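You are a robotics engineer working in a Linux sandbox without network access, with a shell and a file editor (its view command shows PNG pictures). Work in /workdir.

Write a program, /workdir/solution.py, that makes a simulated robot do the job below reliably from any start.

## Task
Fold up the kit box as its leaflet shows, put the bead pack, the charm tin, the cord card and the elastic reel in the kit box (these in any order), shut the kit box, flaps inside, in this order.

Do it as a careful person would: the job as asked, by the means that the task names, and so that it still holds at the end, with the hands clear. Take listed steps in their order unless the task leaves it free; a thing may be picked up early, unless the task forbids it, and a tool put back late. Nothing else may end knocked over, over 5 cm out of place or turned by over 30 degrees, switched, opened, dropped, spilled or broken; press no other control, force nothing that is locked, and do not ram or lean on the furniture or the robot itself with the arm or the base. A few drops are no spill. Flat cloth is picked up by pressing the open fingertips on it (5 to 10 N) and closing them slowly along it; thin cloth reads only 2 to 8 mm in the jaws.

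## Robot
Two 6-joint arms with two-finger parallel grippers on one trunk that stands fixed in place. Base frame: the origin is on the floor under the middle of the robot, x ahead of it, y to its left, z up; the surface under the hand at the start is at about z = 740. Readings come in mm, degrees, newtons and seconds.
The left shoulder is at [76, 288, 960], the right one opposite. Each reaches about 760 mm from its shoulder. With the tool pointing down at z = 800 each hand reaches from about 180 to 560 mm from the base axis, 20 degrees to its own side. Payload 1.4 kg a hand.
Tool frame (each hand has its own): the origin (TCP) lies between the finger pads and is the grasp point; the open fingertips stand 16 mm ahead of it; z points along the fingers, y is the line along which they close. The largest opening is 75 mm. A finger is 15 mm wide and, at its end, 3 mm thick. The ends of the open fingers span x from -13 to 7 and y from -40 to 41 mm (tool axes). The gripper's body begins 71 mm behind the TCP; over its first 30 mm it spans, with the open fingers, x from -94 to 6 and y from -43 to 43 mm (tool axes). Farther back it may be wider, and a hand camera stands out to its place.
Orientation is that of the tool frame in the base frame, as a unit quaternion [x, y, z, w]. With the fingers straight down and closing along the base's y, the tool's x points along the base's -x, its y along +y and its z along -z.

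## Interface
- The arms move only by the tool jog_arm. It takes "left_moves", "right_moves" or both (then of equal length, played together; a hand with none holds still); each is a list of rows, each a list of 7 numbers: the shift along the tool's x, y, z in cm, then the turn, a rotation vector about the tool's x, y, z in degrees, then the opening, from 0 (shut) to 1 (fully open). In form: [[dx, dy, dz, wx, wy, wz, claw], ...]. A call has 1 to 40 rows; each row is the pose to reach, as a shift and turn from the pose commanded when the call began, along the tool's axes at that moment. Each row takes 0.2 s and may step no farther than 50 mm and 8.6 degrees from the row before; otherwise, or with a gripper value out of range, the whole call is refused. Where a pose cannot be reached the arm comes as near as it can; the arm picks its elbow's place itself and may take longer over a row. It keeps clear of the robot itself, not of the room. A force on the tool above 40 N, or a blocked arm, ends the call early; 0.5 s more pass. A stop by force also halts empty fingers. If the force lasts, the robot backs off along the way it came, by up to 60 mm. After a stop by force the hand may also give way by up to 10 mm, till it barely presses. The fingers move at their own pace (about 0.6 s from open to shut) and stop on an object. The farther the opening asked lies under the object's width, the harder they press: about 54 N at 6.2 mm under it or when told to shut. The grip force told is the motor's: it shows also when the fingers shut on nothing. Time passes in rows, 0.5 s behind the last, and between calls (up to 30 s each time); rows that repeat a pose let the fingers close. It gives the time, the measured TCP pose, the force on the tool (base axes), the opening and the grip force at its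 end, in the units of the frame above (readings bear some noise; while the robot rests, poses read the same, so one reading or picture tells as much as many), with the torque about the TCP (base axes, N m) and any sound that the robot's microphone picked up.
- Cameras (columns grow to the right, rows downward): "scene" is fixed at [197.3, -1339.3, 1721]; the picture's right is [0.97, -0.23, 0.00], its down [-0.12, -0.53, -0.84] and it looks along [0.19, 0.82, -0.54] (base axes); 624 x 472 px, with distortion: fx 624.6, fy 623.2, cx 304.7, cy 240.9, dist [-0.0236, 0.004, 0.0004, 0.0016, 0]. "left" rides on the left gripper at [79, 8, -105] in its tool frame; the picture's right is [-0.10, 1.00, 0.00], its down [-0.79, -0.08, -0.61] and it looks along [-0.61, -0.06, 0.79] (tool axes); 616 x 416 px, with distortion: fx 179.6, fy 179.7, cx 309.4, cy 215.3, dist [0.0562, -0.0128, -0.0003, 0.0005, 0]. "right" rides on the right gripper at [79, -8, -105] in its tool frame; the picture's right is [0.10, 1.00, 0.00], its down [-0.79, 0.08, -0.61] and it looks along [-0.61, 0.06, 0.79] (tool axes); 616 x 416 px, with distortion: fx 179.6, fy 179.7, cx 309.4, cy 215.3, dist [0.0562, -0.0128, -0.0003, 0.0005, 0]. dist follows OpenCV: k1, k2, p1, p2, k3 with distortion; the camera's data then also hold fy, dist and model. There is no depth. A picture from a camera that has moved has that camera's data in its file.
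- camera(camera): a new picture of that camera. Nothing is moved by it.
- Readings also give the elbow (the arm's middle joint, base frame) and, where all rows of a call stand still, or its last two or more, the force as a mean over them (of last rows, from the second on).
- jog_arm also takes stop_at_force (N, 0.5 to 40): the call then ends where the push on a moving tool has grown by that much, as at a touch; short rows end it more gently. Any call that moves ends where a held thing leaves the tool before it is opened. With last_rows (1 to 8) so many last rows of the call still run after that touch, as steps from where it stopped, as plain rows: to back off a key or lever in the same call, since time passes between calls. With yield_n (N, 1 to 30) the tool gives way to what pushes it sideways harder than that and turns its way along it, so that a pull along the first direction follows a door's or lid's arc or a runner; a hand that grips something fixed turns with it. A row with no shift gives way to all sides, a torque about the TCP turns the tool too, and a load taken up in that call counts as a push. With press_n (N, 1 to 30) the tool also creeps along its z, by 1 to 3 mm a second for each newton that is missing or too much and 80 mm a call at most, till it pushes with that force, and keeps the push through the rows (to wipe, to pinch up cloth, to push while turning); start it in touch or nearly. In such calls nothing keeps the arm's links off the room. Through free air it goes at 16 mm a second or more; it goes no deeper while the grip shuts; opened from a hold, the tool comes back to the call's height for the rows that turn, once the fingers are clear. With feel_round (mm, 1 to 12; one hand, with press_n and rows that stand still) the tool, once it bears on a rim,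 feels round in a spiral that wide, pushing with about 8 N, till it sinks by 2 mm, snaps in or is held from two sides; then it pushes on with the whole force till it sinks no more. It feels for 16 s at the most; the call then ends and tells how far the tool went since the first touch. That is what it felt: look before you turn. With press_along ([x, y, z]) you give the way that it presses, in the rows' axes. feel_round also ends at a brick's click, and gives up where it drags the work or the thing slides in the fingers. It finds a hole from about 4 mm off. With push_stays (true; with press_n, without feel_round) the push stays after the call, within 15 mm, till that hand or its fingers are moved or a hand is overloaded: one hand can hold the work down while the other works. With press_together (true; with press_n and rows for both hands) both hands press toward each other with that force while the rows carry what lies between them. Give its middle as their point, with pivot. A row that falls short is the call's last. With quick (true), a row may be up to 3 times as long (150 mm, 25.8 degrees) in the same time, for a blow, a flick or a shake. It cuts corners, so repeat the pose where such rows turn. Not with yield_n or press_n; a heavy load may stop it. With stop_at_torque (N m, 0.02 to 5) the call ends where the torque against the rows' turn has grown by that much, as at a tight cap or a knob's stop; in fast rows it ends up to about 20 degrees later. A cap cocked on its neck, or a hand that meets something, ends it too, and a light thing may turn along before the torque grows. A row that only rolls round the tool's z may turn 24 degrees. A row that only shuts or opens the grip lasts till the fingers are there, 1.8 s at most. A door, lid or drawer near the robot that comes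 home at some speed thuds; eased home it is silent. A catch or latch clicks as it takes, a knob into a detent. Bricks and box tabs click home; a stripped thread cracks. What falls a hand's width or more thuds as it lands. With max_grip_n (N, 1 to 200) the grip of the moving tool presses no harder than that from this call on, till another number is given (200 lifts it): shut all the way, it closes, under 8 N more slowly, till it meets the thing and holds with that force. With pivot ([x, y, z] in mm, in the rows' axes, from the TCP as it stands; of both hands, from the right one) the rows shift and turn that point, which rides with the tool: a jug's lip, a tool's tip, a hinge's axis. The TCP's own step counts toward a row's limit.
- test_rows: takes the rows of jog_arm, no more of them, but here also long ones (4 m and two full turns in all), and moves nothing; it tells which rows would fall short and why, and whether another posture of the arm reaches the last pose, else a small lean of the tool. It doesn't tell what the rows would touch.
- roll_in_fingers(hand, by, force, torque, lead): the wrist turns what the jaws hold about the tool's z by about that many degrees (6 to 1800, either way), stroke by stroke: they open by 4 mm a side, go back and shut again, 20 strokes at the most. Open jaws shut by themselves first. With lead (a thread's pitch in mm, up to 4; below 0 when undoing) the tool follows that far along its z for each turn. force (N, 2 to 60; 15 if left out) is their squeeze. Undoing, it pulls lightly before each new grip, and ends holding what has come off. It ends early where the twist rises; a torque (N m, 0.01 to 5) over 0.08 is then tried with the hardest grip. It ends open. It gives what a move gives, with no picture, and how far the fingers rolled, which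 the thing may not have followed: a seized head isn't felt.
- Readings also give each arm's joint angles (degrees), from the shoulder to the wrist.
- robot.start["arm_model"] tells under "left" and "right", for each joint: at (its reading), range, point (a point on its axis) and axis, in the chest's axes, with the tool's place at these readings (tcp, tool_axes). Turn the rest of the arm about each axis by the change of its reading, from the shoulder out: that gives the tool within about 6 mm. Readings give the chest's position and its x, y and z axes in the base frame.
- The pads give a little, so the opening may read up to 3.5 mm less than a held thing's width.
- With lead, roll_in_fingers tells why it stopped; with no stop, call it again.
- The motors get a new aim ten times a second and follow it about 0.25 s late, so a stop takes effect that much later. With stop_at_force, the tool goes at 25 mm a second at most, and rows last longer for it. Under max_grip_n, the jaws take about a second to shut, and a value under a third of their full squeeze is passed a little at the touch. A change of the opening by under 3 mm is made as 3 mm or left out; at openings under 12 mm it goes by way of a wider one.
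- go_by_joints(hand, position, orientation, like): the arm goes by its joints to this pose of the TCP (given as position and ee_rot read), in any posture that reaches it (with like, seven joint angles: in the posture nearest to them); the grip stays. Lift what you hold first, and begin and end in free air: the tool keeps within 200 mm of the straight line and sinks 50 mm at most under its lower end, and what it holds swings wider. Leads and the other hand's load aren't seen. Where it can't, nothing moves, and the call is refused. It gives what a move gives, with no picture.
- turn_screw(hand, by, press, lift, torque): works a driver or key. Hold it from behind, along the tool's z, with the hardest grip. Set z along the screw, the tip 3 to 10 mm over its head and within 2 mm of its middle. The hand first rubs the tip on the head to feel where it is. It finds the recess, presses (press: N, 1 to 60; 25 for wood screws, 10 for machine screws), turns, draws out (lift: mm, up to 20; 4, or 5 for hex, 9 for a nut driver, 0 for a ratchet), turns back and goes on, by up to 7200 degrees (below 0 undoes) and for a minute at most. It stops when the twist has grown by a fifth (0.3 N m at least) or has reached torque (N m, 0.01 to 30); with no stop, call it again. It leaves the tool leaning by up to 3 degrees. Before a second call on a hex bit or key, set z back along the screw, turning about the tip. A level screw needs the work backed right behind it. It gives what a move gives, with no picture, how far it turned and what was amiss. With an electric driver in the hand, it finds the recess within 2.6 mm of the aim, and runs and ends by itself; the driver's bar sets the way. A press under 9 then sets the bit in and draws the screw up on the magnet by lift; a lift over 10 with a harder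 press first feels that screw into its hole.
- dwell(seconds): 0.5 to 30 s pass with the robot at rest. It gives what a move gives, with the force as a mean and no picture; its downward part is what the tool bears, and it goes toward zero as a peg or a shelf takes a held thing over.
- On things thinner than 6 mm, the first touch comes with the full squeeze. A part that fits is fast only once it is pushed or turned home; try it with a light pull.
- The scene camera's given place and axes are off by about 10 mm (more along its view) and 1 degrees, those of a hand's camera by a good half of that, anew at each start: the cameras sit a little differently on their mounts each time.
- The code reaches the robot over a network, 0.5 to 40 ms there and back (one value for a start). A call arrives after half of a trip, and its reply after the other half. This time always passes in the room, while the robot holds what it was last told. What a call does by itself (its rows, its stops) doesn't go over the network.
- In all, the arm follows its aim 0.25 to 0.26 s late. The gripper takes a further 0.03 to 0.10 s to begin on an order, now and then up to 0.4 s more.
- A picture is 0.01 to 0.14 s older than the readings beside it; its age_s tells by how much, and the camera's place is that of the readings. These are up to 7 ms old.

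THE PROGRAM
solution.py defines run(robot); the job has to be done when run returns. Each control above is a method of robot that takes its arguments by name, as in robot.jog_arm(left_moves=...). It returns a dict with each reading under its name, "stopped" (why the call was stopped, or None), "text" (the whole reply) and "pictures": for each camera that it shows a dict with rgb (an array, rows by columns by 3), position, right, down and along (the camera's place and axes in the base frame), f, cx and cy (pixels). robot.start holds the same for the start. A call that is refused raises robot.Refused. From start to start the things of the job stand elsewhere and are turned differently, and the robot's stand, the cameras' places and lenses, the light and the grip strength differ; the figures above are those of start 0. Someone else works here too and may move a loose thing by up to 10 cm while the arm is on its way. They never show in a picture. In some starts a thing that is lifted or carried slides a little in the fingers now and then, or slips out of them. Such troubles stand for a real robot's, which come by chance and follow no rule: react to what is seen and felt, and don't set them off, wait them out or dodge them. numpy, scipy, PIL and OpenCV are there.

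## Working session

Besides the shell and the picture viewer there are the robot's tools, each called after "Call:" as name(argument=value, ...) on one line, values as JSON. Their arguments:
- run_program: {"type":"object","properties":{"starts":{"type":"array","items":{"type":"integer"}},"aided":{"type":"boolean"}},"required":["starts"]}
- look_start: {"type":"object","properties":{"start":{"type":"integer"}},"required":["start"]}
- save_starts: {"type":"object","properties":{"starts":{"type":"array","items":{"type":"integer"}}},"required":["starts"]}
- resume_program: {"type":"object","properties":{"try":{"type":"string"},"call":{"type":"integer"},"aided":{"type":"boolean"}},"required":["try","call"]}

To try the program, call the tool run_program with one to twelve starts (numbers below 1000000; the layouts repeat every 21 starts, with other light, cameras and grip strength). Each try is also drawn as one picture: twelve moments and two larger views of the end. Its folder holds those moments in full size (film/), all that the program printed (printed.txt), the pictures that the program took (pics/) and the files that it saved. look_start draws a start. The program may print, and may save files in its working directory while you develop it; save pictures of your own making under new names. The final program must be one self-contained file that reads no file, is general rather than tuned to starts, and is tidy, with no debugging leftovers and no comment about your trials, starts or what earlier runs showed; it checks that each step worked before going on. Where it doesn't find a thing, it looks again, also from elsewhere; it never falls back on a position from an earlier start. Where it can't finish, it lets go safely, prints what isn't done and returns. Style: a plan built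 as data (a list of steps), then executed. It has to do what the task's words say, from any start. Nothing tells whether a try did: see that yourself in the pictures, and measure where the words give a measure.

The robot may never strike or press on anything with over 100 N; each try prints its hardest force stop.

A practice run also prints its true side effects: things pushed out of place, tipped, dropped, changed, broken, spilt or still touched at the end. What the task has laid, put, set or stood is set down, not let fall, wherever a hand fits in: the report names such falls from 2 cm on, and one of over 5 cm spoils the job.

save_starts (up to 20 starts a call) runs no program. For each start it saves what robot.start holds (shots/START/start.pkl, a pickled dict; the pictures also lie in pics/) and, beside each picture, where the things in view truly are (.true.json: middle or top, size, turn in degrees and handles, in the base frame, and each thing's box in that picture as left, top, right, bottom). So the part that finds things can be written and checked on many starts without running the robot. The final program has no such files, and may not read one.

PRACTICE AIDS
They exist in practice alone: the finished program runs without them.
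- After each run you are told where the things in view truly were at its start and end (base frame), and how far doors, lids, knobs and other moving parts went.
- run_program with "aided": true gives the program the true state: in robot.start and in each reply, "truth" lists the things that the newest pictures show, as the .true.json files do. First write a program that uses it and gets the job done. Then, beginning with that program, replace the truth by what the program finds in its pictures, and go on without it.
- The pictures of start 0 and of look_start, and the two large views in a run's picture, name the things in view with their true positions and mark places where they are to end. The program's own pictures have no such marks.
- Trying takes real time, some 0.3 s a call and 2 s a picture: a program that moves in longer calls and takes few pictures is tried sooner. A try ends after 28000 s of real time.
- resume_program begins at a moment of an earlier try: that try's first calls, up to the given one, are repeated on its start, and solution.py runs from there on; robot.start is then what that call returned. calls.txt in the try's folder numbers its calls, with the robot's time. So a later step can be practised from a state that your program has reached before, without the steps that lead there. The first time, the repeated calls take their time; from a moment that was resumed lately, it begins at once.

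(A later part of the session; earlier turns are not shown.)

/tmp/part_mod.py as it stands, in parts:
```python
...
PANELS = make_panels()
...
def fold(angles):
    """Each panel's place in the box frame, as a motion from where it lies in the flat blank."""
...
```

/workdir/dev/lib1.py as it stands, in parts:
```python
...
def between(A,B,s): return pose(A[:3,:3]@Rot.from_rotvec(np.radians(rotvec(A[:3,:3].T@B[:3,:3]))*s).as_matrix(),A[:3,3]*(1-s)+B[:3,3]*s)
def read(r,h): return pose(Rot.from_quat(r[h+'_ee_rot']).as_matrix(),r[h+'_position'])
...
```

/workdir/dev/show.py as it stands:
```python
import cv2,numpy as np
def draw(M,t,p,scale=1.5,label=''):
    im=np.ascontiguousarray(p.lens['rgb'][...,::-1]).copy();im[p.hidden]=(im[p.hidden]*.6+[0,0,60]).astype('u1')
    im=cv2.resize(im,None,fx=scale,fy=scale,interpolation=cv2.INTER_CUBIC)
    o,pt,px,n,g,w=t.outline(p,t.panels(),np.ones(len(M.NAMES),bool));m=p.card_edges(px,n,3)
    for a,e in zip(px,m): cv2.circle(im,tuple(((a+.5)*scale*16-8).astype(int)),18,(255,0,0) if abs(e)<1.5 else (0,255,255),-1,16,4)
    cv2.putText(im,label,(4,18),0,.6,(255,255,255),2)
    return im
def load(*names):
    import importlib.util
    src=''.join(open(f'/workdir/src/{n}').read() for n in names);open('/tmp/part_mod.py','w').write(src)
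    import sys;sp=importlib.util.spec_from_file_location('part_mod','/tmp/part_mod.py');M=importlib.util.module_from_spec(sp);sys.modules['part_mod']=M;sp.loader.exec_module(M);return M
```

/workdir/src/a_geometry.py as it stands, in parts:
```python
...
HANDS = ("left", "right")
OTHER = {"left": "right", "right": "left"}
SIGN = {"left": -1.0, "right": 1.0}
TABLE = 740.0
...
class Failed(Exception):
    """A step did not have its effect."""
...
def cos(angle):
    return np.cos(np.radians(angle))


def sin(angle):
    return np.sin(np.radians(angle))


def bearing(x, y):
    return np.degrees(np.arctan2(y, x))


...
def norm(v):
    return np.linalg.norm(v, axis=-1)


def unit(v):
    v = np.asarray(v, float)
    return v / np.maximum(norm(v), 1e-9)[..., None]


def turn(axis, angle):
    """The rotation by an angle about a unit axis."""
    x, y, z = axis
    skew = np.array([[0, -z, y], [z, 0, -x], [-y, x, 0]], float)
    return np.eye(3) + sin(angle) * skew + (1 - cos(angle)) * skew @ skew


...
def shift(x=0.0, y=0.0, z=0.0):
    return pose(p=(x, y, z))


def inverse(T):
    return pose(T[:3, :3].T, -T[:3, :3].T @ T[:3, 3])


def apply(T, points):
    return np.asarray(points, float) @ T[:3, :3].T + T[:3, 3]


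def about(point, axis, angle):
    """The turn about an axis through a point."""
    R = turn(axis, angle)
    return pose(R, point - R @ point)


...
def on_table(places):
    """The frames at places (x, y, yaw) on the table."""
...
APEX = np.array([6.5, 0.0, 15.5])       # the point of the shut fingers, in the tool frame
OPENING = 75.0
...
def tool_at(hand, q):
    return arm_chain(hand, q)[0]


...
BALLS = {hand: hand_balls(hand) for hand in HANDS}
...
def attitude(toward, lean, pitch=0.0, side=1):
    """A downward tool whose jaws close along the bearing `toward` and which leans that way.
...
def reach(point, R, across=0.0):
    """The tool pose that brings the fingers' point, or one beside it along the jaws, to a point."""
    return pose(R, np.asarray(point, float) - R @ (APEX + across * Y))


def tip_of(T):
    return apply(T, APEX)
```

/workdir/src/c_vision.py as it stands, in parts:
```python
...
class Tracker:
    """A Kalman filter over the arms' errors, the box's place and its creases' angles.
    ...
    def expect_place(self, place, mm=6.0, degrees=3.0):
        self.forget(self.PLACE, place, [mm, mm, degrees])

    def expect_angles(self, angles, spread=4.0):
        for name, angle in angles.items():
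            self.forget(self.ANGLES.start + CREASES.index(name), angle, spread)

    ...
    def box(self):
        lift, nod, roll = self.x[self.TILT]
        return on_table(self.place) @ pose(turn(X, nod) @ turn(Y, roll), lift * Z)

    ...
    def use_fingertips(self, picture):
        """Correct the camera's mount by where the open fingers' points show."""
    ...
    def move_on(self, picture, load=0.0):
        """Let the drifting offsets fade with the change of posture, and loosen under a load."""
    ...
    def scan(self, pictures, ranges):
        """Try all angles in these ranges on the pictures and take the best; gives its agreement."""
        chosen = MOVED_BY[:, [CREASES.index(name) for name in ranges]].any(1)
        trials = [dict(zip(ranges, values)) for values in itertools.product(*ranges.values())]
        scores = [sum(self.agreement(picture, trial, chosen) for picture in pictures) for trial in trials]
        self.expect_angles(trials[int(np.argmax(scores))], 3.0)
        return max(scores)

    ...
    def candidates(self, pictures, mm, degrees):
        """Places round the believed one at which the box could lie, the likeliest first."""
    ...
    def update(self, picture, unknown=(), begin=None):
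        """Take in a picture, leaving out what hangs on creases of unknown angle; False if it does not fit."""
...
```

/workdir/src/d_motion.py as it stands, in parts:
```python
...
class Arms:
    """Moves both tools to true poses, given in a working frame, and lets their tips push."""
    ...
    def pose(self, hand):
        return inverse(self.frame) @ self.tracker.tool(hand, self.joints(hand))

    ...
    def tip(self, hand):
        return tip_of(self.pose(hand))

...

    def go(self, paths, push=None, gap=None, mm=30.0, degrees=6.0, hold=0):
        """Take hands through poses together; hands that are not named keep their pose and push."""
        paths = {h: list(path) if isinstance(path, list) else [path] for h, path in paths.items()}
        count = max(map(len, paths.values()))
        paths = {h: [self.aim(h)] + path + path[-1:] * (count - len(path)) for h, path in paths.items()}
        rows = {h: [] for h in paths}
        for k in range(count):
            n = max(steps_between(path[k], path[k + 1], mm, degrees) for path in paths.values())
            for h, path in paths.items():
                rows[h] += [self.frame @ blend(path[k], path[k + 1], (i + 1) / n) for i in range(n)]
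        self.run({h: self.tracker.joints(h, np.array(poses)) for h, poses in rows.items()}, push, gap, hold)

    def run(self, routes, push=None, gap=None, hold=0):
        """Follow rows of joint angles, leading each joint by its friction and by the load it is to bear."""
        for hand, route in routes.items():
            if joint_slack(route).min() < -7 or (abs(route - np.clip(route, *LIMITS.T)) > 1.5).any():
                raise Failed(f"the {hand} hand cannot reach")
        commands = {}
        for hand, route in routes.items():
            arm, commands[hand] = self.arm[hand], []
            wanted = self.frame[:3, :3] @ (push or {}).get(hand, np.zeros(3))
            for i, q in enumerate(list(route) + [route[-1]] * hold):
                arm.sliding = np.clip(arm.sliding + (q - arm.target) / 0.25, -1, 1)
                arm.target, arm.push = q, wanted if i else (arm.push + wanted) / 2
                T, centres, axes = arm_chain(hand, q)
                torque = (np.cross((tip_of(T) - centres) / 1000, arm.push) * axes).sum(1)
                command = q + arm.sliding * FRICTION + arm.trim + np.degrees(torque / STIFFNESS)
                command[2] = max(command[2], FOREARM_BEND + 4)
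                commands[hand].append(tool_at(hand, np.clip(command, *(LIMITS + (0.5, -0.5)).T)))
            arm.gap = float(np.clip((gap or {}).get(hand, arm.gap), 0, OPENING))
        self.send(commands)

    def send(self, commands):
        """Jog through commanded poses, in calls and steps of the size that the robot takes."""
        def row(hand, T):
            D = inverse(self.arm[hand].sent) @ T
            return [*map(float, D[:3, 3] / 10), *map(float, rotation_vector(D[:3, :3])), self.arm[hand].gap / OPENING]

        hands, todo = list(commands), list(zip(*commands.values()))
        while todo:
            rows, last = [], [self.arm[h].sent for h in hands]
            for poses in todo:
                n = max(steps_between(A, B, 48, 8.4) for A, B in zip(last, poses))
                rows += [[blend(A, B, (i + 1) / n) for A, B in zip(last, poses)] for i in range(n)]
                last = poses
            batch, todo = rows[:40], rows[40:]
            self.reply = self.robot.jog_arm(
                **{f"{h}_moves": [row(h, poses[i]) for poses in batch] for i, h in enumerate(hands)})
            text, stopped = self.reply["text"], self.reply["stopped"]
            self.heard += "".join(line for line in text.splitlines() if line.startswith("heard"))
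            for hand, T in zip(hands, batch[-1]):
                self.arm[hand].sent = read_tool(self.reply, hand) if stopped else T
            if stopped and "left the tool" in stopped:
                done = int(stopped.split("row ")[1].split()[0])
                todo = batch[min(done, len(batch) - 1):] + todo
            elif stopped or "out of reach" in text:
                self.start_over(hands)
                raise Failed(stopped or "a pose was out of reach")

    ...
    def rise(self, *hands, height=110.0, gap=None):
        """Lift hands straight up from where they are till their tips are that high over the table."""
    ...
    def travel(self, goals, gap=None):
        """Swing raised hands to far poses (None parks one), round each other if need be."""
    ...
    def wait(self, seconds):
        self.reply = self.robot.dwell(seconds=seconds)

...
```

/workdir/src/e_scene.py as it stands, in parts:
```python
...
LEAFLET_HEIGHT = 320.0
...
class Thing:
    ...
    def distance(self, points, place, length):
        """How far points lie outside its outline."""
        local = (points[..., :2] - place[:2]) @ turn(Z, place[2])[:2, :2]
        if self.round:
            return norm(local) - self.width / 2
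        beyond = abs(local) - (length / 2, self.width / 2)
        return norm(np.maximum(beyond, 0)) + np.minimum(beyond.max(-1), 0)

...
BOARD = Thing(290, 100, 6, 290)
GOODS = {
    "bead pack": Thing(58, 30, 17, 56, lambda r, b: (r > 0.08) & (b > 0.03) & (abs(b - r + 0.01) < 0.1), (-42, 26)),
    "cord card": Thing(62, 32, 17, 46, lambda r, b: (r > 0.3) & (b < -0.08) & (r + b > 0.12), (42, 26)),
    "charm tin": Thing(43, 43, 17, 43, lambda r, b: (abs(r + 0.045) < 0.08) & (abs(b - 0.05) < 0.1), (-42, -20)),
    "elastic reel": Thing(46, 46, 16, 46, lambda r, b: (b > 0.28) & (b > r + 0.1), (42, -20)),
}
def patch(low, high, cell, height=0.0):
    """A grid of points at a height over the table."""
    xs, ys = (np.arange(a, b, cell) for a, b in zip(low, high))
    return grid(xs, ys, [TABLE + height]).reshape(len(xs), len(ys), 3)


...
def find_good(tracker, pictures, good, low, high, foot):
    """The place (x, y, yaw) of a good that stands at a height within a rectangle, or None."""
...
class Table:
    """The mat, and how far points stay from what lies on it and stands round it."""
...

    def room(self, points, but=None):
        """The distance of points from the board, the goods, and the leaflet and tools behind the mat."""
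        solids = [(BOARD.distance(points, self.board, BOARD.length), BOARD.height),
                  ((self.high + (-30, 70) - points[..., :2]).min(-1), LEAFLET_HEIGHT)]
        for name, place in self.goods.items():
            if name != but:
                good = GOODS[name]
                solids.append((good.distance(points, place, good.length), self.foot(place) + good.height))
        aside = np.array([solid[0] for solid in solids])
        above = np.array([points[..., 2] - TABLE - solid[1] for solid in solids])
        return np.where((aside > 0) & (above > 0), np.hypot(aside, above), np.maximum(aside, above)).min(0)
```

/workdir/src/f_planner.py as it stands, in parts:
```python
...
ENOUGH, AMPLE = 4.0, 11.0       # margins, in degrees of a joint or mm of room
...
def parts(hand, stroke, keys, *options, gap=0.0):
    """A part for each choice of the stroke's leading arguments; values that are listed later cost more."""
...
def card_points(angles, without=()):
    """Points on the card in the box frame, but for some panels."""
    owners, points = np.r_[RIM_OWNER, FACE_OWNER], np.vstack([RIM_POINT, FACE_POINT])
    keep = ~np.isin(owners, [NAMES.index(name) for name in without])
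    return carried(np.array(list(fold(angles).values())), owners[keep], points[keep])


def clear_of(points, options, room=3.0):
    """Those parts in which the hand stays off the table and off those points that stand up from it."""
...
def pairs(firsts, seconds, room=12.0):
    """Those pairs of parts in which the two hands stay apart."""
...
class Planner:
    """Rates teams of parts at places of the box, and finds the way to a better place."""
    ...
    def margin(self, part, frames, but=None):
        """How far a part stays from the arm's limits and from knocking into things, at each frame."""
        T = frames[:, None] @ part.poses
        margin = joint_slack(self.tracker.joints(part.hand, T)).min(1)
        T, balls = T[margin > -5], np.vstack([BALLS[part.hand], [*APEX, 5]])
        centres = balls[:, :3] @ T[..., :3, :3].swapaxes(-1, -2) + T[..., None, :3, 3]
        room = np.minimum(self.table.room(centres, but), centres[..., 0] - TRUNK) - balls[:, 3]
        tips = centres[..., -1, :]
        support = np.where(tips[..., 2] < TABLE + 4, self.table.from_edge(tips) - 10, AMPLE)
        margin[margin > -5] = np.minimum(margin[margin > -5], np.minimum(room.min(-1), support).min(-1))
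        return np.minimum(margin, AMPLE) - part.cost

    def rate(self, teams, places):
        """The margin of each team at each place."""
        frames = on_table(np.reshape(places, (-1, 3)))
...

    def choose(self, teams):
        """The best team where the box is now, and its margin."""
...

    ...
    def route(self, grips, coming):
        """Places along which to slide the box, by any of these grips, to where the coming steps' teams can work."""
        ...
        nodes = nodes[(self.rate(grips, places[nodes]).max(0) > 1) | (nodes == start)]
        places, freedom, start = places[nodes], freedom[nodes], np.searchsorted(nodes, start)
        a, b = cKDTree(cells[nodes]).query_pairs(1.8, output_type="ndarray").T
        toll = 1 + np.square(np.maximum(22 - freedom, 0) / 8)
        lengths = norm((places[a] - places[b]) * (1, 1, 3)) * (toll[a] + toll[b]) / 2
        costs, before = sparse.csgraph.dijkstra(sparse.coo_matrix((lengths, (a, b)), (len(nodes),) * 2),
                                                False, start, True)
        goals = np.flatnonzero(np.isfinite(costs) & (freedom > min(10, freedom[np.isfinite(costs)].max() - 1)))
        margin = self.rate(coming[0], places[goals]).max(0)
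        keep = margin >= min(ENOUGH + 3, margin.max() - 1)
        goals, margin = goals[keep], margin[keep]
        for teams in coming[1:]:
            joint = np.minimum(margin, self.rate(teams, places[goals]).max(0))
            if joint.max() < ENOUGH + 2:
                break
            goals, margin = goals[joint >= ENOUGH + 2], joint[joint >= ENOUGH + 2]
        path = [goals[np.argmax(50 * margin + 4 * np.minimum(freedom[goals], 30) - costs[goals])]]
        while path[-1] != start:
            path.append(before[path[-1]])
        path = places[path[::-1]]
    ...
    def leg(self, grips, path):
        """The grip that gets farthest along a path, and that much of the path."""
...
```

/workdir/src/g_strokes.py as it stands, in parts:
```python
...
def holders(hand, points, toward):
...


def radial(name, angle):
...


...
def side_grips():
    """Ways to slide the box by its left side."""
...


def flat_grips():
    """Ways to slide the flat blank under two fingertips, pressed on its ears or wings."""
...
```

```bash
cd /workdir && python3 - <<'E'
p='src/f_planner.py';s=open(p).read()
s=s.replace('''        T, balls = T[margin > -5], np.vstack([BALLS[part.hand], [*APEX, 5]])
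''','''        points = [[*(APEX + side * part.gap / 2 * Y), 5] for side in (-1, 1)]
        T, balls = T[margin > -5], np.vstack([BALLS[part.hand], points])
''')
s=s.replace("margin = self.rate(coming[0], places[goals])","margin = self.rate(next(coming), places[goals])").replace("for teams in coming[1:]:","for teams in coming:")
open(p,'w').write(s)
p='src/e_scene.py';s=open(p).read()
a=s.index("    def room(self");b=s.index("        aside = np.array")
s=s[:a]+'''    def room(self, points, but=None):
        """The distance of points from the leaflet and the tools behind the mat, and from the goods.

        The board counts too, unless a good is left out in order to take it.
        """
        solids = [((self.high + (-30, 70) - points[..., :2]).min(-1), LEAFLET_HEIGHT)]
        solids += [(GOODS[name].distance(points, place, GOODS[name].length), self.foot(place) + GOODS[name].height)
                   for name, place in self.goods.items() if name != but]
        if not but:
            solids.append((BOARD.distance(points, self.board, BOARD.length), BOARD.height))
'''+s[b:]
open(p,'w').write(s)
p='src/d_motion.py';s=open(p).read()
s=s.replace("def go(self, paths, push=None, gap=None, mm=30.0, degrees=6.0, hold=0):","def go(self, paths, push=None, gap=None, mm=30.0, degrees=6.0, hold=0, **options):")
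s=s.replace("for h, poses in rows.items()}, push, gap, hold)","for h, poses in rows.items()}, push, gap, hold, **options)")
s=s.replace("def run(self, routes, push=None, gap=None, hold=0):","def run(self, routes, push=None, gap=None, hold=0, **options):")
s=s.replace("        self.send(commands)\n","        self.send(commands, options)\n").replace("def send(self, commands):","def send(self, commands, options):")
s=s.replace("for i, h in enumerate(hands)})","for i, h in enumerate(hands)}, **options)")
open(p,'w').write(s)
E
cat > src/h_job.py <<'E'
# ---------------------------------------------------------------- what the steps share

SURVEY = [      # for each hand: where its tip is, and its attitude
    {"left": ((380, 230, 900), (90, 10, 0, 1)), "right": ((360, -170, 900), (-90, 10, 0, -1))},
    {"left": ((470, 190, 850), (90, 35, 15, 1)), "right": ((440, -40, 860), (-90, 35, 15, -1))},
    {"left": ((400, 200, 860), (170, 15, 10, -1)), "right": ((430, -120, 850), (-170, 15, 10, 1))},
    {"left": ((430, 170, 860), (50, 10, 20, 1)), "right": ((400, -130, 880), (-50, 25, 15, -1))},
]


class Job:
    """The robot, what it knows of the scene, and the skills that several steps use."""

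    def __init__(self, robot):
        self.tracker = Tracker(robot.start)
        self.arms = Arms(robot, self.tracker)
        self.table = self.planner = None

    # -- looking

    def survey(self):
        """Look round from several poses: find the box, the arms' errors, the mat and the goods."""
        arms, tracker = self.arms, self.tracker
        pictures = [arms.picture(hand) for hand in HANDS]
        for views in SURVEY:
            pictures += self.view(views)
        for picture in pictures:
            tracker.use_fingertips(picture)
        tracker.expect_place((450, 100, 0))
        if not self.search(pictures, 192, 180):
            raise Failed("the blank is not to be seen")
        self.table = Table(tracker, pictures)
        self.planner = Planner(tracker, self.table)
        for name in GOODS:
            self.spot(name, pictures)

    def view(self, views):
        """Pictures from poses in the base frame, with the fingers open."""
        self.arms.rise(*HANDS, height=self.headroom())
        lift = shift(z=max(0.0, self.headroom() - 110))
        self.arms.travel({hand: inverse(self.arms.frame) @ lift @ reach(point, attitude(*way))
                          for hand, (point, way) in views.items()}, gap=dict.fromkeys(views, OPENING))
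        return [self.arms.picture(hand) for hand in views]

    def take_in(self, pictures, place, mm, unknown=(), roughly=False):
        """Fit the box, believed near a place, to pictures; unless most of them fit, nothing is kept."""
        tracker, fits = self.tracker, []
        before = tracker.x.copy(), tracker.P.copy()
        tracker.expect_place(place, mm, mm / 2)
        for picture in pictures:
            tracker.move_on(picture)
            begin = next(tracker.candidates([picture], 48, 16)) if roughly and len(fits) < 2 else None
            fits.append(tracker.update(picture, unknown, begin))
        if np.mean(fits) < (0.7 if len(fits) > 2 else 0.5):
            tracker.x, tracker.P = before
            return False
        self.arms.frame = on_table(tracker.place)
        return True

    def search(self, pictures, mm, degrees, unknown=()):
        places = self.tracker.candidates(pictures[:2], mm, degrees)
        return any(self.take_in(pictures, place, 30, unknown, roughly=True) for place in places)

    def look(self, *hands, mm=4.0, unknown=()):
        """Find the box from where the hands are or, failing that, from elsewhere; gives the pictures."""
        pictures = [self.arms.picture(hand) for hand in hands]
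        if self.take_in(pictures, self.tracker.place, mm, unknown) or self.search(pictures, 112, 32, unknown):
            return pictures
        for views in SURVEY[::3]:
            if self.search(pictures := self.view(views), 160, 64, unknown):
                return pictures
        raise Failed("the box is not to be seen")

    def measure(self, *scans):
        """Raise the hands and look how some creases stand; each scan gives the angles to try for some of them."""
        self.arms.rise(*HANDS, height=self.headroom())
        pictures = self.look(*HANDS, unknown=[name for ranges in scans for name in ranges])
        for ranges in scans:
            self.tracker.scan(pictures, ranges)
        return self.tracker.angles

    def spot(self, name, pictures, near=None):
        """Look for a good in pictures, near a place or all over the mat, and note where it is."""
        table = self.table
        low, high = (table.low, table.high) if near is None else (near[:2] - 60, near[:2] + 60)
        foot = BOARD.height if near is None else table.foot(near)
        place = find_good(self.tracker, pictures, GOODS[name], low, high, foot)
        if place is not None:
            table.goods[name] = place
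        return place

    # -- moving

    def headroom(self):
        return card_points(self.tracker.angles)[:, 2].max() + 55

    def approach(self, goals, gap=None):
        """Bring hands over poses, with shut fingers unless told, and look at the box from there."""
        arms, height, place = self.arms, max(self.headroom(), 90), self.tracker.place
        arms.rise(*HANDS, height=height)
        arms.travel({hand: shift(z=height - tip_of(goals[hand])[2]) @ goals[hand] if hand in goals else None
                     for hand in HANDS}, gap={**dict.fromkeys(goals, 0.0), **(gap or {})})
        postures = [arms.arm[hand].target for hand in goals]
        self.look(*goals)
        if norm((self.tracker.place - place) * (1, 1, 3)) > 30 or postures[0] is not arms.arm[[*goals][0]].target:
            raise Failed("the box is not where it was")

    def hold(self, holder, force):
        """Press the card onto the table."""
        self.arms.go({holder.hand: holder.stroke(10.0)})
        self.arms.go({holder.hand: holder.stroke()}, push={holder.hand: -force * Z}, mm=5)

    def braced(self, hand, path, push, **options):
        """Take a hand through poses with a push, while the other one, which holds the box, bears half of it."""
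        arms, other = self.arms, OTHER[hand]
        counter = np.r_[-0.5 * push[:2], arms.push(other)[2]]
        arms.go({hand: path, other: arms.aim(other)}, push={hand: push, other: counter}, **options)

    def follow(self, hand, stroke, contact, begin, end, force, most, gap=None, step=13.0, between=None):
        """Push along a stroke, the harder the more the hand lags; gives how far it got.

        `contact` tells the point that is pushed, and which way, at each stage of the stroke.
        """
        arms, at, stalls, aside = self.arms, begin, 0, 0.0
        for _ in range(30):
            aim = min(at + step, end)
            point, way = contact(aim)
            way = unit(way + contact(at)[1])
            across = unit(np.cross(way, np.cross(contact(at + 30)[1], contact(at - 30)[1])))
            self.braced(hand, stroke(aim), force * way + aside * across, gap=gap and {hand: gap(aim)}, mm=6)
            if between:
                between()
            got = apply(arms.pose(hand) @ inverse(stroke(aim)), point)
            stages = np.arange(at - 20, aim + 25)
            reached = stages[np.argmin([norm(contact(stage)[0] - got) for stage in stages])]
            stalls = stalls + 1 if reached < at + step / 4 and force >= most else 0
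            force = np.clip(force + 0.25 * (point - got) @ way + 0.3, 0, most)
            aside = np.clip(aside + 0.1 * (contact(reached)[0] - got) @ across, -3, 3)
            at = reached
            if at > end - 4 or stalls > 1:
                break
        return at

    def steer(self, goals, times=1):
        """Move to poses against whatever resists, by adding to the pushes what is missing."""
        arms = self.arms
        pushes = {hand: arms.push(hand) for hand in goals}
        for _ in range(times):
            for hand, T in goals.items():
                lag = tip_of(arms.aim(hand)) - arms.tip(hand)
                pushes[hand] = np.clip(pushes[hand] + lag * (0.06, 0.18, 0.25), -14, 14)
            arms.go(goals, push=pushes, mm=5, hold=1)

    def ease(self, *hands):
        """Take the load off hands where they are."""
        self.arms.go({hand: self.arms.pose(hand) for hand in hands})

    def let_go(self):
        """Open the fingers a little and raise both hands clear."""
        arms = self.arms
        arms.go({h: arms.pose(h) for h in HANDS}, gap={h: arms.gap(h) + 12 * (arms.gap(h) > 1) for h in HANDS}, hold=2)
        arms.rise(*HANDS, height=max(self.headroom(), 100))

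    # -- sliding the box to where a step can be done

    def pinch(self, grip):
        """Take a side between the fingers, which sets it upright."""
        arms, hand = self.arms, grip.hand
        out = np.clip(25 * cos(self.tracker.angles[f"{hand} side"]), 0, 15)
        arms.go({hand: [shift(z=35) @ grip.stroke(out), grip.stroke(out)]}, mm=20)
        arms.go({hand: grip.stroke()}, gap={hand: 0.0}, hold=4, max_grip_n=200)
        if not 0.6 < arms.gap(hand) < 6:
            raise Failed(f"the {hand} side is not between the fingers")
        self.tracker.expect_angles({f"{hand} side": 88})

    def carry(self, grip, path):
        arms, hand = self.arms, grip.hand
        self.approach({hand: grip.stroke()}, gap={hand: 48})
        self.pinch(grip)
        arms.go({hand: list(inverse(arms.frame) @ on_table(path[1:]) @ shift(z=2) @ grip.stroke())}, mm=18, degrees=5)
        arms.frame = on_table(path[-1])
        arms.go({hand: grip.stroke()})
        arms.go({hand: grip.stroke()}, gap={hand: 24}, hold=2)

    def drag(self, team, path, force=7.0):
        arms = self.arms
        self.approach({part.hand: part.stroke() for part in team})
        arms.go({part.hand: part.stroke(10.0) for part in team})
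        arms.go({part.hand: part.stroke() for part in team}, push=dict.fromkeys(HANDS, -force * Z), mm=5)
        frames = inverse(arms.frame) @ on_table(path)
        for k in range(0, len(path) - 1, 2):
            paths = {part.hand: list(frames[k:k + 3] @ part.stroke()) for part in team}
            ways = {hand: tip_of(poses[-1]) - tip_of(poses[0]) for hand, poses in paths.items()}
            pushes = {hand: force * (0.55 * way / max(norm(way), 12) - Z) for hand, way in ways.items()}
            arms.go({hand: poses[1:] for hand, poses in paths.items()}, push=pushes, mm=10, degrees=4)
        arms.go({hand: arms.pose(hand) for hand in HANDS}, push=dict.fromkeys(HANDS, -2 * Z))

    def make_ready(self, steps):
        """Choose the team for the first of these steps, after sliding the box to a better place if need be."""
        planner, tracker = self.planner, self.tracker
        for _ in range(7):
            team, margin = planner.choose(steps[0].teams(self))
            if margin >= ENOUGH:
                return team
            standing = tracker.angles["left side"] > 55
            grips = side_grips() if standing else flat_grips()
            path = planner.route(grips, (step.teams(self) for step in steps))
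            if len(path) < 2:
                break
            grip, path = planner.leg(grips, path)
            if standing:
                self.carry(*grip, path)
            else:
                self.drag(grip, path)
            tracker.expect_place(path[-1])
            self.arms.rise(*HANDS, height=max(self.headroom(), 100))
            self.look(*(part.hand for part in grip), mm=15)
        team, margin = planner.choose(steps[0].teams(self))
        if margin < -2:
            raise Failed("there is no place at which the hands can do it")
        return team


E
cat > src/i_steps.py <<'E'
# ---------------------------------------------------------------- the steps

class Step:
    """A step has a title, the angles at which it leaves creases, its teams, and a way to perform it."""
    title, result, known_teams = "", {}, None

    def card(self, done=False, without=()):
        """Points on the card as it stands before or after this step."""
        steps = PLAN[:PLAN.index(self) + done]
        return card_points({name: angle for step in steps for name, angle in step.result.items()}, without)

    def teams(self, job):
        self.known_teams = self.known_teams or self.find_teams()
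        return self.known_teams


class FoldUp(Step):
    """Lift a flat panel by its edge and bend it so far that it springs back to where it belongs."""

    def __init__(self, hand, name, bend, rest, alongs, holds, grab):
        self.hand, self.name, self.bend, self.rest = hand, name, bend, rest
        self.alongs, self.holds, self.grab = alongs, holds, grab
        self.title, self.result, self.width = f"fold up the {name}", {name: rest}, PANELS[name].width

    def find_teams(self):
        w = self.width
        keys = [(0, w + 16, 0), (35, w + 2, -28), (4, w + 22, 35), (90, w - 12, 35), (self.bend, w - 12, 35)]
        workers = parts(self.hand, partial(at_panel, self.name), keys, self.alongs, (12, 24, 35), (1, -1))
        away = bearing(*-PANELS[self.name].outward[:2])
        return pairs(clear_of(self.card(), workers),
                     clear_of(self.card(done=True), holders(OTHER[self.hand], self.holds, away)))

    def raise_edge(self, job, stroke):
        """Press the fingertip against the panel's edge and let friction take the edge up with it."""
        arms, hand, w, out = job.arms, self.hand, self.width, PANELS[self.name].outward
        arms.go({hand: shift(z=8) @ stroke(0, w + 13, 0)})
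        arms.go({hand: stroke(0, w + 12, 0)}, push={hand: -3 * Z}, mm=4)
        job.braced(hand, stroke(0, w + 3, 0), -3 * out - 3 * Z, mm=3)
        job.braced(hand, stroke(0, w + 3, 0), -self.grab * out - 2 * Z, hold=1)
        for angle in (10, 20, 28, 35):
            push = min(angle / 5, 4) * radial(self.name, angle + 90) - self.grab * radial(self.name, angle)
            job.braced(hand, stroke(angle, w + 3, -max(angle - 7, 0)), push, mm=4, degrees=4)
        job.braced(hand, [stroke(28, w + 12, -20), stroke(15, w + 18, 5)], np.zeros(3))

    def perform(self, job, worker, holder):
        arms, hand, w, stroke = job.arms, self.hand, self.width, worker.stroke

        def contact(angle):
            return tip_of(stroke(angle, w - 12, 35)), radial(self.name, angle + 90)

        job.approach({hand: stroke(0, w + 13, 0), holder.hand: holder.stroke()})
        job.hold(holder, 22)
        if job.tracker.angles[self.name] < 12:
            self.raise_edge(job, stroke)
        arms.go({hand: [stroke(15, w + 18, 35), stroke(3, w + 16, 35)]})
        job.braced(hand, stroke(4, w - 9, 35), np.zeros(3), mm=6)
        job.follow(hand, lambda angle: stroke(angle, w - 12, 35), contact, 10, self.bend, 3, 12)
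        if self.rest > 60:
            arms.wait(6)
        back = np.arange(self.bend - 20, self.rest - 30, -20)
        job.braced(hand, [stroke(angle, w - 10, 35) for angle in back] + [stroke(self.rest - 25, w + 14, 35)],
                   np.zeros(3), mm=12)
        job.tracker.expect_angles(self.result)
        angle = job.measure({self.name: np.arange(0, 130, 4)})[self.name]
        if angle < self.rest - 14:
            raise Failed(f"it stands at {angle:.0f} degrees")


class FoldEar(Step):
    """Swing an ear in past its place, so that it springs back to lie along the wall."""

    def __init__(self, hand, end):
        self.hand, self.name, self.side = hand, f"{hand} {end} ear", f"{hand} side"
        self.title, self.result = f"fold in the {self.name}", {self.name: 88}

    def with_holders(self, workers):
        spots = [(-SIGN[self.hand] * x, 0) for x in (35, 15)]
        return pairs(clear_of(self.card(without=[self.name]), workers, -1),
                     clear_of(self.card(done=True), holders(OTHER[self.hand], spots, OUTWARD[OTHER[self.hand]])))

    def check(self, job):
        job.tracker.expect_angles(self.result)
        angles = job.measure({self.side: np.arange(55, 96, 8), self.name: np.arange(0, 121, 8)})
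        if angles[self.name] < 68:
            raise Failed(f"it stands at {angles[self.name]:.0f} degrees")


class FoldBackEar(FoldEar):
    def __init__(self, hand):
        super().__init__(hand, "back")

    def find_teams(self):
        keys = [(-45, 45), (25,), (90,), (165,)]
        return self.with_holders(parts(self.hand, partial(at_back_ear, self.hand), keys, (22, 10), (50, 25), (0, 18)))

    def perform(self, job, worker, holder):
        arms, hand, stroke = job.arms, self.hand, worker.stroke
        job.approach({hand: stroke(-45, 45), holder.hand: holder.stroke()})
        job.hold(holder, 12)
        arms.go({hand: stroke(-45, 45)})
        for begin, end in ((-20, 25), (25, 80), (80, 140), (140, 165)):
            push = 1.2 * np.array([-SIGN[hand] * cos(end), -sin(end), 0])
            arms.go({hand: [stroke(angle) for angle in np.linspace(begin, end, 6)[1:]]}, push={hand: push}, mm=10)
        arms.go({hand: [stroke(angle) for angle in (140, 115, 90, 70)]}, mm=15)
        self.check(job)


class FoldFrontEar(FoldEar):
    def __init__(self, hand):
        super().__init__(hand, "front")

    def find_teams(self):
        keys = [(-5,), (90,), (170,)]
        return self.with_holders(parts(self.hand, partial(on_front_ear, self.hand), keys, (10, 25, 40), (10, 24), gap=6))

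    def perform(self, job, worker, holder):
        arms, hand, stroke = job.arms, self.hand, worker.stroke
        begin = job.tracker.angles[self.name] - 5
        job.approach({hand: stroke(begin), holder.hand: holder.stroke()}, gap={hand: 42})
        job.hold(holder, 12)
        arms.go({hand: stroke(begin)})
        arms.go({hand: stroke(begin + 15)}, gap={hand: 22})
        arms.go({hand: stroke(begin + 35)}, gap={hand: 6}, hold=3)
        arms.go({hand: [stroke(angle) for angle in np.linspace(begin + 45, 170, 14)]}, mm=10, degrees=8, hold=2)
        arms.go({hand: [stroke(angle) for angle in (160, 140, 120, 100, 88)]}, degrees=8)
        self.check(job)


class LockFront(Step):
    """Raise the front wall, roll the inner wall over the ears and press its tabs into their slots."""
    title, result = "raise and lock the front wall", {"front wall": 90, "wall top": 81, "inner wall": 98}
    TILT = about(np.array([0.0, 260.0, 0.0]), X, -5.5)

    def find_teams(self):
        grips = parts("left", partial(on_side, "left"), [()], (90, 270), (15, 30), (15, -15, 30))
        workers = parts("right", at_front, [(-8,), (12,), (90,), (150,), (200,), (250,)], (10, 35), (15, 28))
        return pairs(workers, clear_of(self.card(without=["left side"]), grips))

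    def get_under(self, job, stroke, grip):
        """Tip the front off the table and slide the other hand's fingers under it."""
        arms, wedge = job.arms, stroke(12)
        wedge = shift(z=8 - tip_of(wedge)[2]) @ wedge
        arms.go({"left": self.TILT @ grip, "right": shift(y=-32, z=40) @ wedge})
        arms.go({"right": shift(y=-28) @ wedge})
        arms.go({"right": wedge}, mm=8)
        arms.go({"left": grip, "right": wedge}, push={"left": (0, -2, -6), "right": (0, 2, 2)}, mm=5, hold=2)

    def perform(self, job, worker, holder):
        arms, stroke, grip = job.arms, worker.stroke, holder.stroke()
        along, pitch = stroke.args
        contact = partial(front_contact, along)
        upright = turn(Y, -pitch) @ attitude(270, 0, 0, -1)

        def keep_up():
            """The box goes with the hand that pinches it."""
            held = arms.frame @ arms.pose("left") @ inverse(grip)
            yaw = bearing(*held[:2, 0])
            corner = apply(held, tip_of(grip)) - turn(Z, yaw) @ tip_of(grip)
            job.tracker.expect_place((*corner[:2], yaw))
            arms.frame = on_table(job.tracker.place)

        job.approach({"left": grip, "right": stroke(-8)}, gap={"left": 48})
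        job.pinch(holder)
        self.get_under(job, stroke, grip)
        arms.go({"left": grip}, push={"left": -16 * Z})
        keep_up()
        stage = job.follow("right", stroke, contact, 12, 90, 2.5, 6, between=keep_up)
        job.follow("right", stroke, contact, stage, 250, 4, 10, gap=front_gap, step=14, between=keep_up)
        for gap, force in ((20, 4), (15, 6), (12, 8), (0, 10)):
            job.braced("right", reach((along, -66 + max(gap, 9) / 2, 18), upright), -force * Z,
                       gap={"right": gap}, mm=4, hold=2)
        arms.go({"right": reach((along, -61, 18), upright)}, gap={"right": 30}, hold=3)
        keep_up()
        arms.heard = ""
        arms.go({"right": reach((along, -61, 62), upright)})
        arms.go({"right": reach((along, -60, 60), upright)}, gap={"right": 0}, hold=3)
        arms.go({"right": reach((along, -60, 50), upright)}, mm=5)
        for force in (5, 12, 18):
            arms.go({"right": reach((along, -60, 46), upright)}, push={"right": -force * Z}, hold=2)
            if "click" in arms.heard:
                break
        job.ease(*HANDS)
        arms.go({"left": arms.aim("left")}, gap={"left": 24}, hold=2)
        job.tracker.expect_angles({**self.result, **{f"{h} {n}": 90 for h in HANDS for n in ("side", "front ear")}})
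        if "click" not in arms.heard:
            raise Failed("the tabs did not click")
        job.measure()


class RaiseLid(Step):
    """Lift the lid by its flap, so that it stays far enough off the table for a hand to get behind it."""
    title, result = "raise the lid", {"back wall": 18, "lid": 29}

    @staticmethod
    def under_flap(pitch, side, raised, flap=48.0, off=3.0):
        place = fold({"back wall": 0.42 * raised, "lid": 0.58 * raised, "flap": flap})["flap"]
        return reach(apply(place, (0, 239, -off)), attitude(90, np.interp(raised, [0, 90], [55, 35]), pitch, side))

    def find_teams(self):
        workers = parts("left", self.under_flap, [(0,), (50,), (105,)], (15, 28, 0), (1,))
        return pairs(workers, clear_of(self.card(done=True), holders("right", [(0, 12)], 270)))

    def perform(self, job, worker, holder):
        arms = job.arms
        stroke = partial(worker.stroke, flap=job.tracker.angles["flap"])

        def contact(raised):
            return tip_of(stroke(raised)), unit(tip_of(stroke(raised + 1)) - tip_of(stroke(raised)))

        job.approach({"left": shift(y=35) @ stroke(0), "right": holder.stroke()})
        job.hold(holder, 18)
        arms.go({"left": shift(y=35) @ stroke(0)})
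        arms.go({"left": stroke(0)}, mm=8)
        job.follow("left", stroke, contact, 0, 105, 2, 7, step=15)
        job.braced("left", [stroke(raised) for raised in (90, 70, 50, 35)] + [shift(y=35) @ stroke(35)], np.zeros(3))
        job.tracker.expect_angles(self.result)
        angles = job.measure({"back wall": np.arange(0, 41, 5), "lid": np.arange(0, 51, 5)})
        if angles["back wall"] + angles["lid"] < 35:
            raise Failed("it lies too low")


class Pack(Step):
    """Take a good from where it lies and set it down on the box's floor."""

    def __init__(self, name):
        self.name, self.good, self.title = name, GOODS[name], f"put the {name} in the box"

    def span(self, camera):
        """The good's size along the jaws, with the camera at a bearing from its length."""
        return self.good.length if camera % 180 else self.good.width

    def best_pick(self, job, hand, camera, pitch):
        """The margin and the stroke of the best grasp that can end with this attitude in the box."""
        place = job.table.goods[self.name]
        turns = range(0, 360, 20) if self.good.round else (0, 180)
        picks = parts(hand, grasp, [((0, 0), job.table.foot(place))], [camera + t for t in turns], [pitch],
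                      gap=min(self.span(camera) + 24, OPENING))
        return max(((job.planner.margin(pick, on_table([place]), self.name)[0] + pick.cost, pick.stroke)
                    for pick in picks), key=lambda rated: rated[0])

    def teams(self, job):
        if self.name not in job.table.goods:
            self.find(job)
        packed = [step.good for step in PLAN[:PLAN.index(self)] if isinstance(step, Pack)]
        tops = [patch(np.subtract(g.slot, 40), np.add(g.slot, 40), 4, 3 + g.height - TABLE) for g in packed]
        points = np.vstack([self.card()] + [top[g.distance(top, (*g.slot, 0), g.length) < 0] for g, top in zip(packed, tops)])
        teams = []
        for hand, camera in itertools.product(("right", "left"), (180, 270, 0, 90)):
            drops = parts(hand, grasp, [(self.good.slot, 3.0)], [camera], (21, 12, 30, 38), gap=self.span(camera) + 6)
            for drop in clear_of(points, drops, 0):
                margin = self.best_pick(job, hand, *drop.stroke.args)[0]
                drop.cost += max(7 - margin, 0) + (self.span(camera) > 50)
                teams.append((drop,))
        return teams

    def find(self, job):
        for views in SURVEY:
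            if job.spot(self.name, job.view(views)) is not None:
                return
        raise Failed("it is not to be seen")

    def take(self, job, hand, camera, pitch):
        arms, table = job.arms, job.table
        stroke, first = self.best_pick(job, hand, camera, pitch)[1], table.goods[self.name]

        def over(height):
            place = table.goods[self.name]
            return inverse(arms.frame) @ on_table(place) @ stroke((0, 0), table.foot(place) + height)

        arms.rise(*HANDS, height=100)
        arms.travel({hand: over(85), OTHER[hand]: None}, gap={hand: OPENING})
        for height in (32, 20):
            picture = arms.picture(hand)
            if job.spot(self.name, [picture], table.goods[self.name]) is None and job.spot(self.name, [picture]) is None:
                del table.goods[self.name]
                raise Failed("it is gone")
            if norm(table.goods[self.name][:2] - first[:2]) > 30:
                raise Failed("it has been moved")
            arms.go({hand: over(height)}, mm=15, hold=1)
        arms.go({hand: over(20)}, gap={hand: self.span(camera) + 24})
        arms.go({hand: over(0)}, mm=8, hold=1)
        arms.go({hand: over(0)}, gap={hand: 0.0}, hold=6, max_grip_n=16)
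        self.check_held(job, hand, camera)
        arms.go({hand: over(58)}, mm=20)

    def check_held(self, job, hand, camera):
        if abs(job.arms.gap(hand) - self.span(camera)) > 7:
            del job.table.goods[self.name]
            raise Failed("it is not between the fingers")

    def perform(self, job, drop):
        arms, hand, (camera, pitch) = job.arms, drop.hand, drop.stroke.args
        self.take(job, hand, camera, pitch)
        self.check_held(job, hand, camera)
        arms.travel({hand: drop.stroke(self.good.slot, 64)})
        self.check_held(job, hand, camera)
        job.take_in([arms.picture(hand)], job.tracker.place, 4)
        arms.go({hand: drop.stroke(self.good.slot, 52)}, mm=10, hold=1)
        arms.go({hand: drop.stroke(self.good.slot, 8)}, mm=12)
        arms.go({hand: drop.stroke(self.good.slot, 3)}, push={hand: -1.5 * Z}, mm=3, hold=1)
        self.check_held(job, hand, camera)
        del job.table.goods[self.name]
        arms.go({hand: arms.pose(hand)}, gap={hand: arms.gap(hand) + 9}, hold=3, max_grip_n=200)
        arms.rise(hand, height=100)


class Shut(Step):
    """Push the lid over, steer its flap behind the front wall with a finger, and press it down."""
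    title, result = "shut the box", {"back wall": 90, "lid": 90, "flap": 90}
    RADIUS = 60.0

    def find_teams(self):
        pushers = parts("left", on_lid, [(18, 29, self.RADIUS, 60, 20), (90, 40, self.RADIUS, 40),
                                         (90, 65, self.RADIUS, 35), (90, 90, self.RADIUS, 35)], (15, 28, 0), (1,))
        guides = parts("right", before_box, [(-45, 43, 60), (-45, 43, 60), (-96, 59, 13), (-50, 51, 13)], (20, 30, 10), (-1,))
        return pairs(pushers, guides)

    def perform(self, job, pusher, guide):
        arms, front = job.arms, guide.stroke
        wall, lid = (job.tracker.angles[name] for name in ("back wall", "lid"))

        def stroke(raised, off=0.0):
            back = np.interp(raised, [wall + lid, 135], [wall, 91])
            return pusher.stroke(back, raised - back, self.RADIUS, np.interp(raised, [45, 140], [60, 35]), off)

        def contact(raised):
            return tip_of(stroke(raised)), unit(tip_of(stroke(raised + 4)) - tip_of(stroke(raised - 4)))

        behind = stroke(wall + lid, 14)
        job.approach({"left": shift(y=85) @ behind, "right": front(-45, 43, 60)})
        arms.go({"left": shift(y=70, z=25) @ behind, "right": front(-45, 52, 60)})
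        arms.go({"right": front(-45, 43, 60)}, push={"right": (0, 1, -12)}, mm=5, hold=2)
        arms.go({"left": behind}, mm=15)
        job.follow("left", stroke, contact, wall + lid, 153, 2, 8, step=15)
        arms.go({"left": stroke(154), "right": front(-45, 48, 60)}, push={"left": (0, -1.2, -2.5)})
        job.steer({"left": stroke(154), "right": front(-47, 54, 60)}, 2)
        arms.go({"right": [front(-75, 60, 60), front(-100, 64, 45), front(-98, 59, 13)]}, mm=12, push={"right": arms.push("right")})
        job.steer({"left": stroke(159), "right": front(-94, 59, 13)}, 2)
        for y, z in ((-78, 59), (-72, 56), (-66, 53), (-60, 51), (-55, 50)):
            job.steer({"left": stroke(158), "right": front(y, z, 13)})
        for _ in range(6):
            job.steer({"left": stroke(158), "right": front(-50, 51, 13)})
            if arms.tip("right")[1] > -53:
                break
        for raised in (162, 166, 169, 170, 170, 170):
            job.steer({"left": stroke(raised), "right": front(-51, 51, 13)})
            if arms.tip("left")[2] < tip_of(stroke(167))[2]:
                break
        arms.go({"right": front(-80, 56, 13)}, mm=10)
        arms.go({"left": stroke(176)}, push={"left": (0, -2, -4)}, mm=4)
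        job.steer({"left": stroke(182)}, 3)
        job.ease("left")
        job.tracker.expect_angles(self.result)
        angles = job.measure({"back wall": np.arange(40, 91, 10), "lid": np.arange(30, 97, 6)})
        if angles["back wall"] + angles["lid"] < 170:
            raise Failed("the lid stands open")


def side(hand):
    spots = [(-SIGN[hand] * x, 0) for x in (30, 50)]
    return FoldUp(hand, f"{hand} side", 152, 83, (0, 25, -25), spots, 11)


def wing(hand):
    return FoldUp(hand, f"{hand} wing", 184, 100, (0, -15, 15), [(-SIGN[hand] * x, 170) for x in (15, 35)], 11)


PLAN = [
    side("left"), side("right"),
    FoldBackEar("left"), FoldFrontEar("left"), FoldBackEar("right"), FoldFrontEar("right"),
    LockFront(),
    wing("left"), wing("right"),
    FoldUp("left", "flap", 108, 48, (0, 40, -40), [(0, 180), (30, 180), (-30, 180)], 15),
    RaiseLid(),
    Pack("bead pack"), Pack("cord card"), Pack("charm tin"), Pack("elastic reel"),
    Shut(),
]
ATTEMPTS = 4


def attempt(job, steps):
    """Do the first of these steps, again if it fails."""
    for left in reversed(range(ATTEMPTS)):
        try:
            return steps[0].perform(job, *job.make_ready(steps))
        except Failed as trouble:
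            print(f"{steps[0].title}: {trouble}")
            job.let_go()
            if not left:
                raise


def run(robot):
    job, todo = Job(robot), list(PLAN)
    try:
        job.survey()
        while todo:
            attempt(job, todo)
            todo.pop(0)
    except (Failed, robot.Refused) as trouble:
        print(f"Giving up: {trouble}. Not done: {'; '.join(step.title for step in todo)}.")
    job.arms.rise(*HANDS, height=job.headroom() + 40)
E
cat > dev/t_plan.py <<'E'
import sys,pickle,time,glob,os;sys.path.insert(0,'dev')
from show import *
M=load(*sorted(os.listdir('src')));np.set_printoptions(precision=0,suppress=True,linewidth=200)
D=pickle.load(open('dev/tabs.pkl','rb'))
def mkjob(s):
    j=M.Job.__new__(M.Job);j.tracker=M.Tracker.__new__(M.Tracker);j.tracker.__dict__=pickle.loads(pickle.dumps(D[s][0]));j.table=M.Table.__new__(M.Table);j.table.__dict__=pickle.loads(pickle.dumps(D[s][1]));j.planner=M.Planner(j.tracker,j.table);return j
short=lambda st:''.join(w[0] for w in st.title.split()[1:] if w not in('the','up','in','box','and')) or 'shut'
def sim(s,verbose=False):
    j=mkjob(s);t0=time.time();out=[]
    for i,st in enumerate(M.PLAN):
        for _ in range(6):
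            team,m=j.planner.choose(st.teams(j))
            if m>=M.ENOUGH: break
            grips=M.side_grips() if j.tracker.angles['left side']>55 else M.flat_grips()
            path=j.planner.route(grips,(k.teams(j) for k in M.PLAN[i:]))
            if len(path)<2: break
            g,path=j.planner.leg(grips,path);j.tracker.expect_place(path[-1]);out.append('>%d,%d,%d'%tuple(path[-1]))
        out.append(f'{short(st)}{m:.0f}' if m>=M.ENOUGH else f'**{short(st)}{m:.0f}**')
        if verbose: print(st.title,[(p.hand[0],p.stroke.args) for p in team])
        j.tracker.expect_angles(st.result)
        if isinstance(st,M.Pack): del j.table.goods[st.name]
    print(s,' '.join(out),'%.0fs'%(time.time()-t0),flush=True)
if __name__=='__main__':
    if len(sys.argv)<2:
        j=mkjob(19)
        for st in M.PLAN: t0=time.time();T=st.teams(j);print(st.title,len(T),[len({t[k] for t in T}) for k in range(len(T[0]))] if T else '','%.1f'%(time.time()-t0))
        print(len(M.flat_grips()),[M.tip_of(M.tool_at(h,M.PARK)) for h in M.HANDS])
    for s in sys.argv[1:]: sim(int(s.rstrip('v')),'v' in s)
E
python3 dev/t_plan.py
```

```text
fold up the left side 843 [18, 48] 0.1
fold up the right side 735 [18, 42] 0.1
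fold in the left back ear 144 [4, 40] 0.0
fold in the left front ear 0  0.0
fold in the right back ear 144 [4, 40] 0.0
fold in the right front ear 0  0.0
raise and lock the front wall 8 [4, 2] 0.0
fold up the left wing 586 [15, 46] 0.1
fold up the right wing 526 [15, 42] 0.1
fold up the flap 34 [10, 19] 0.2
raise the lid 54 [3, 18] 0.0
put the bead pack in the box 26 [26] 0.0
put the cord card in the box 26 [26] 0.0
put the charm tin in the box 16 [16] 0.1
put the elastic reel in the box 16 [16] 0.1
shut the box 9 [3, 3] 0.0
66 [array([349., 300., 888.]), array([ 349., -300.,  888.])]
```

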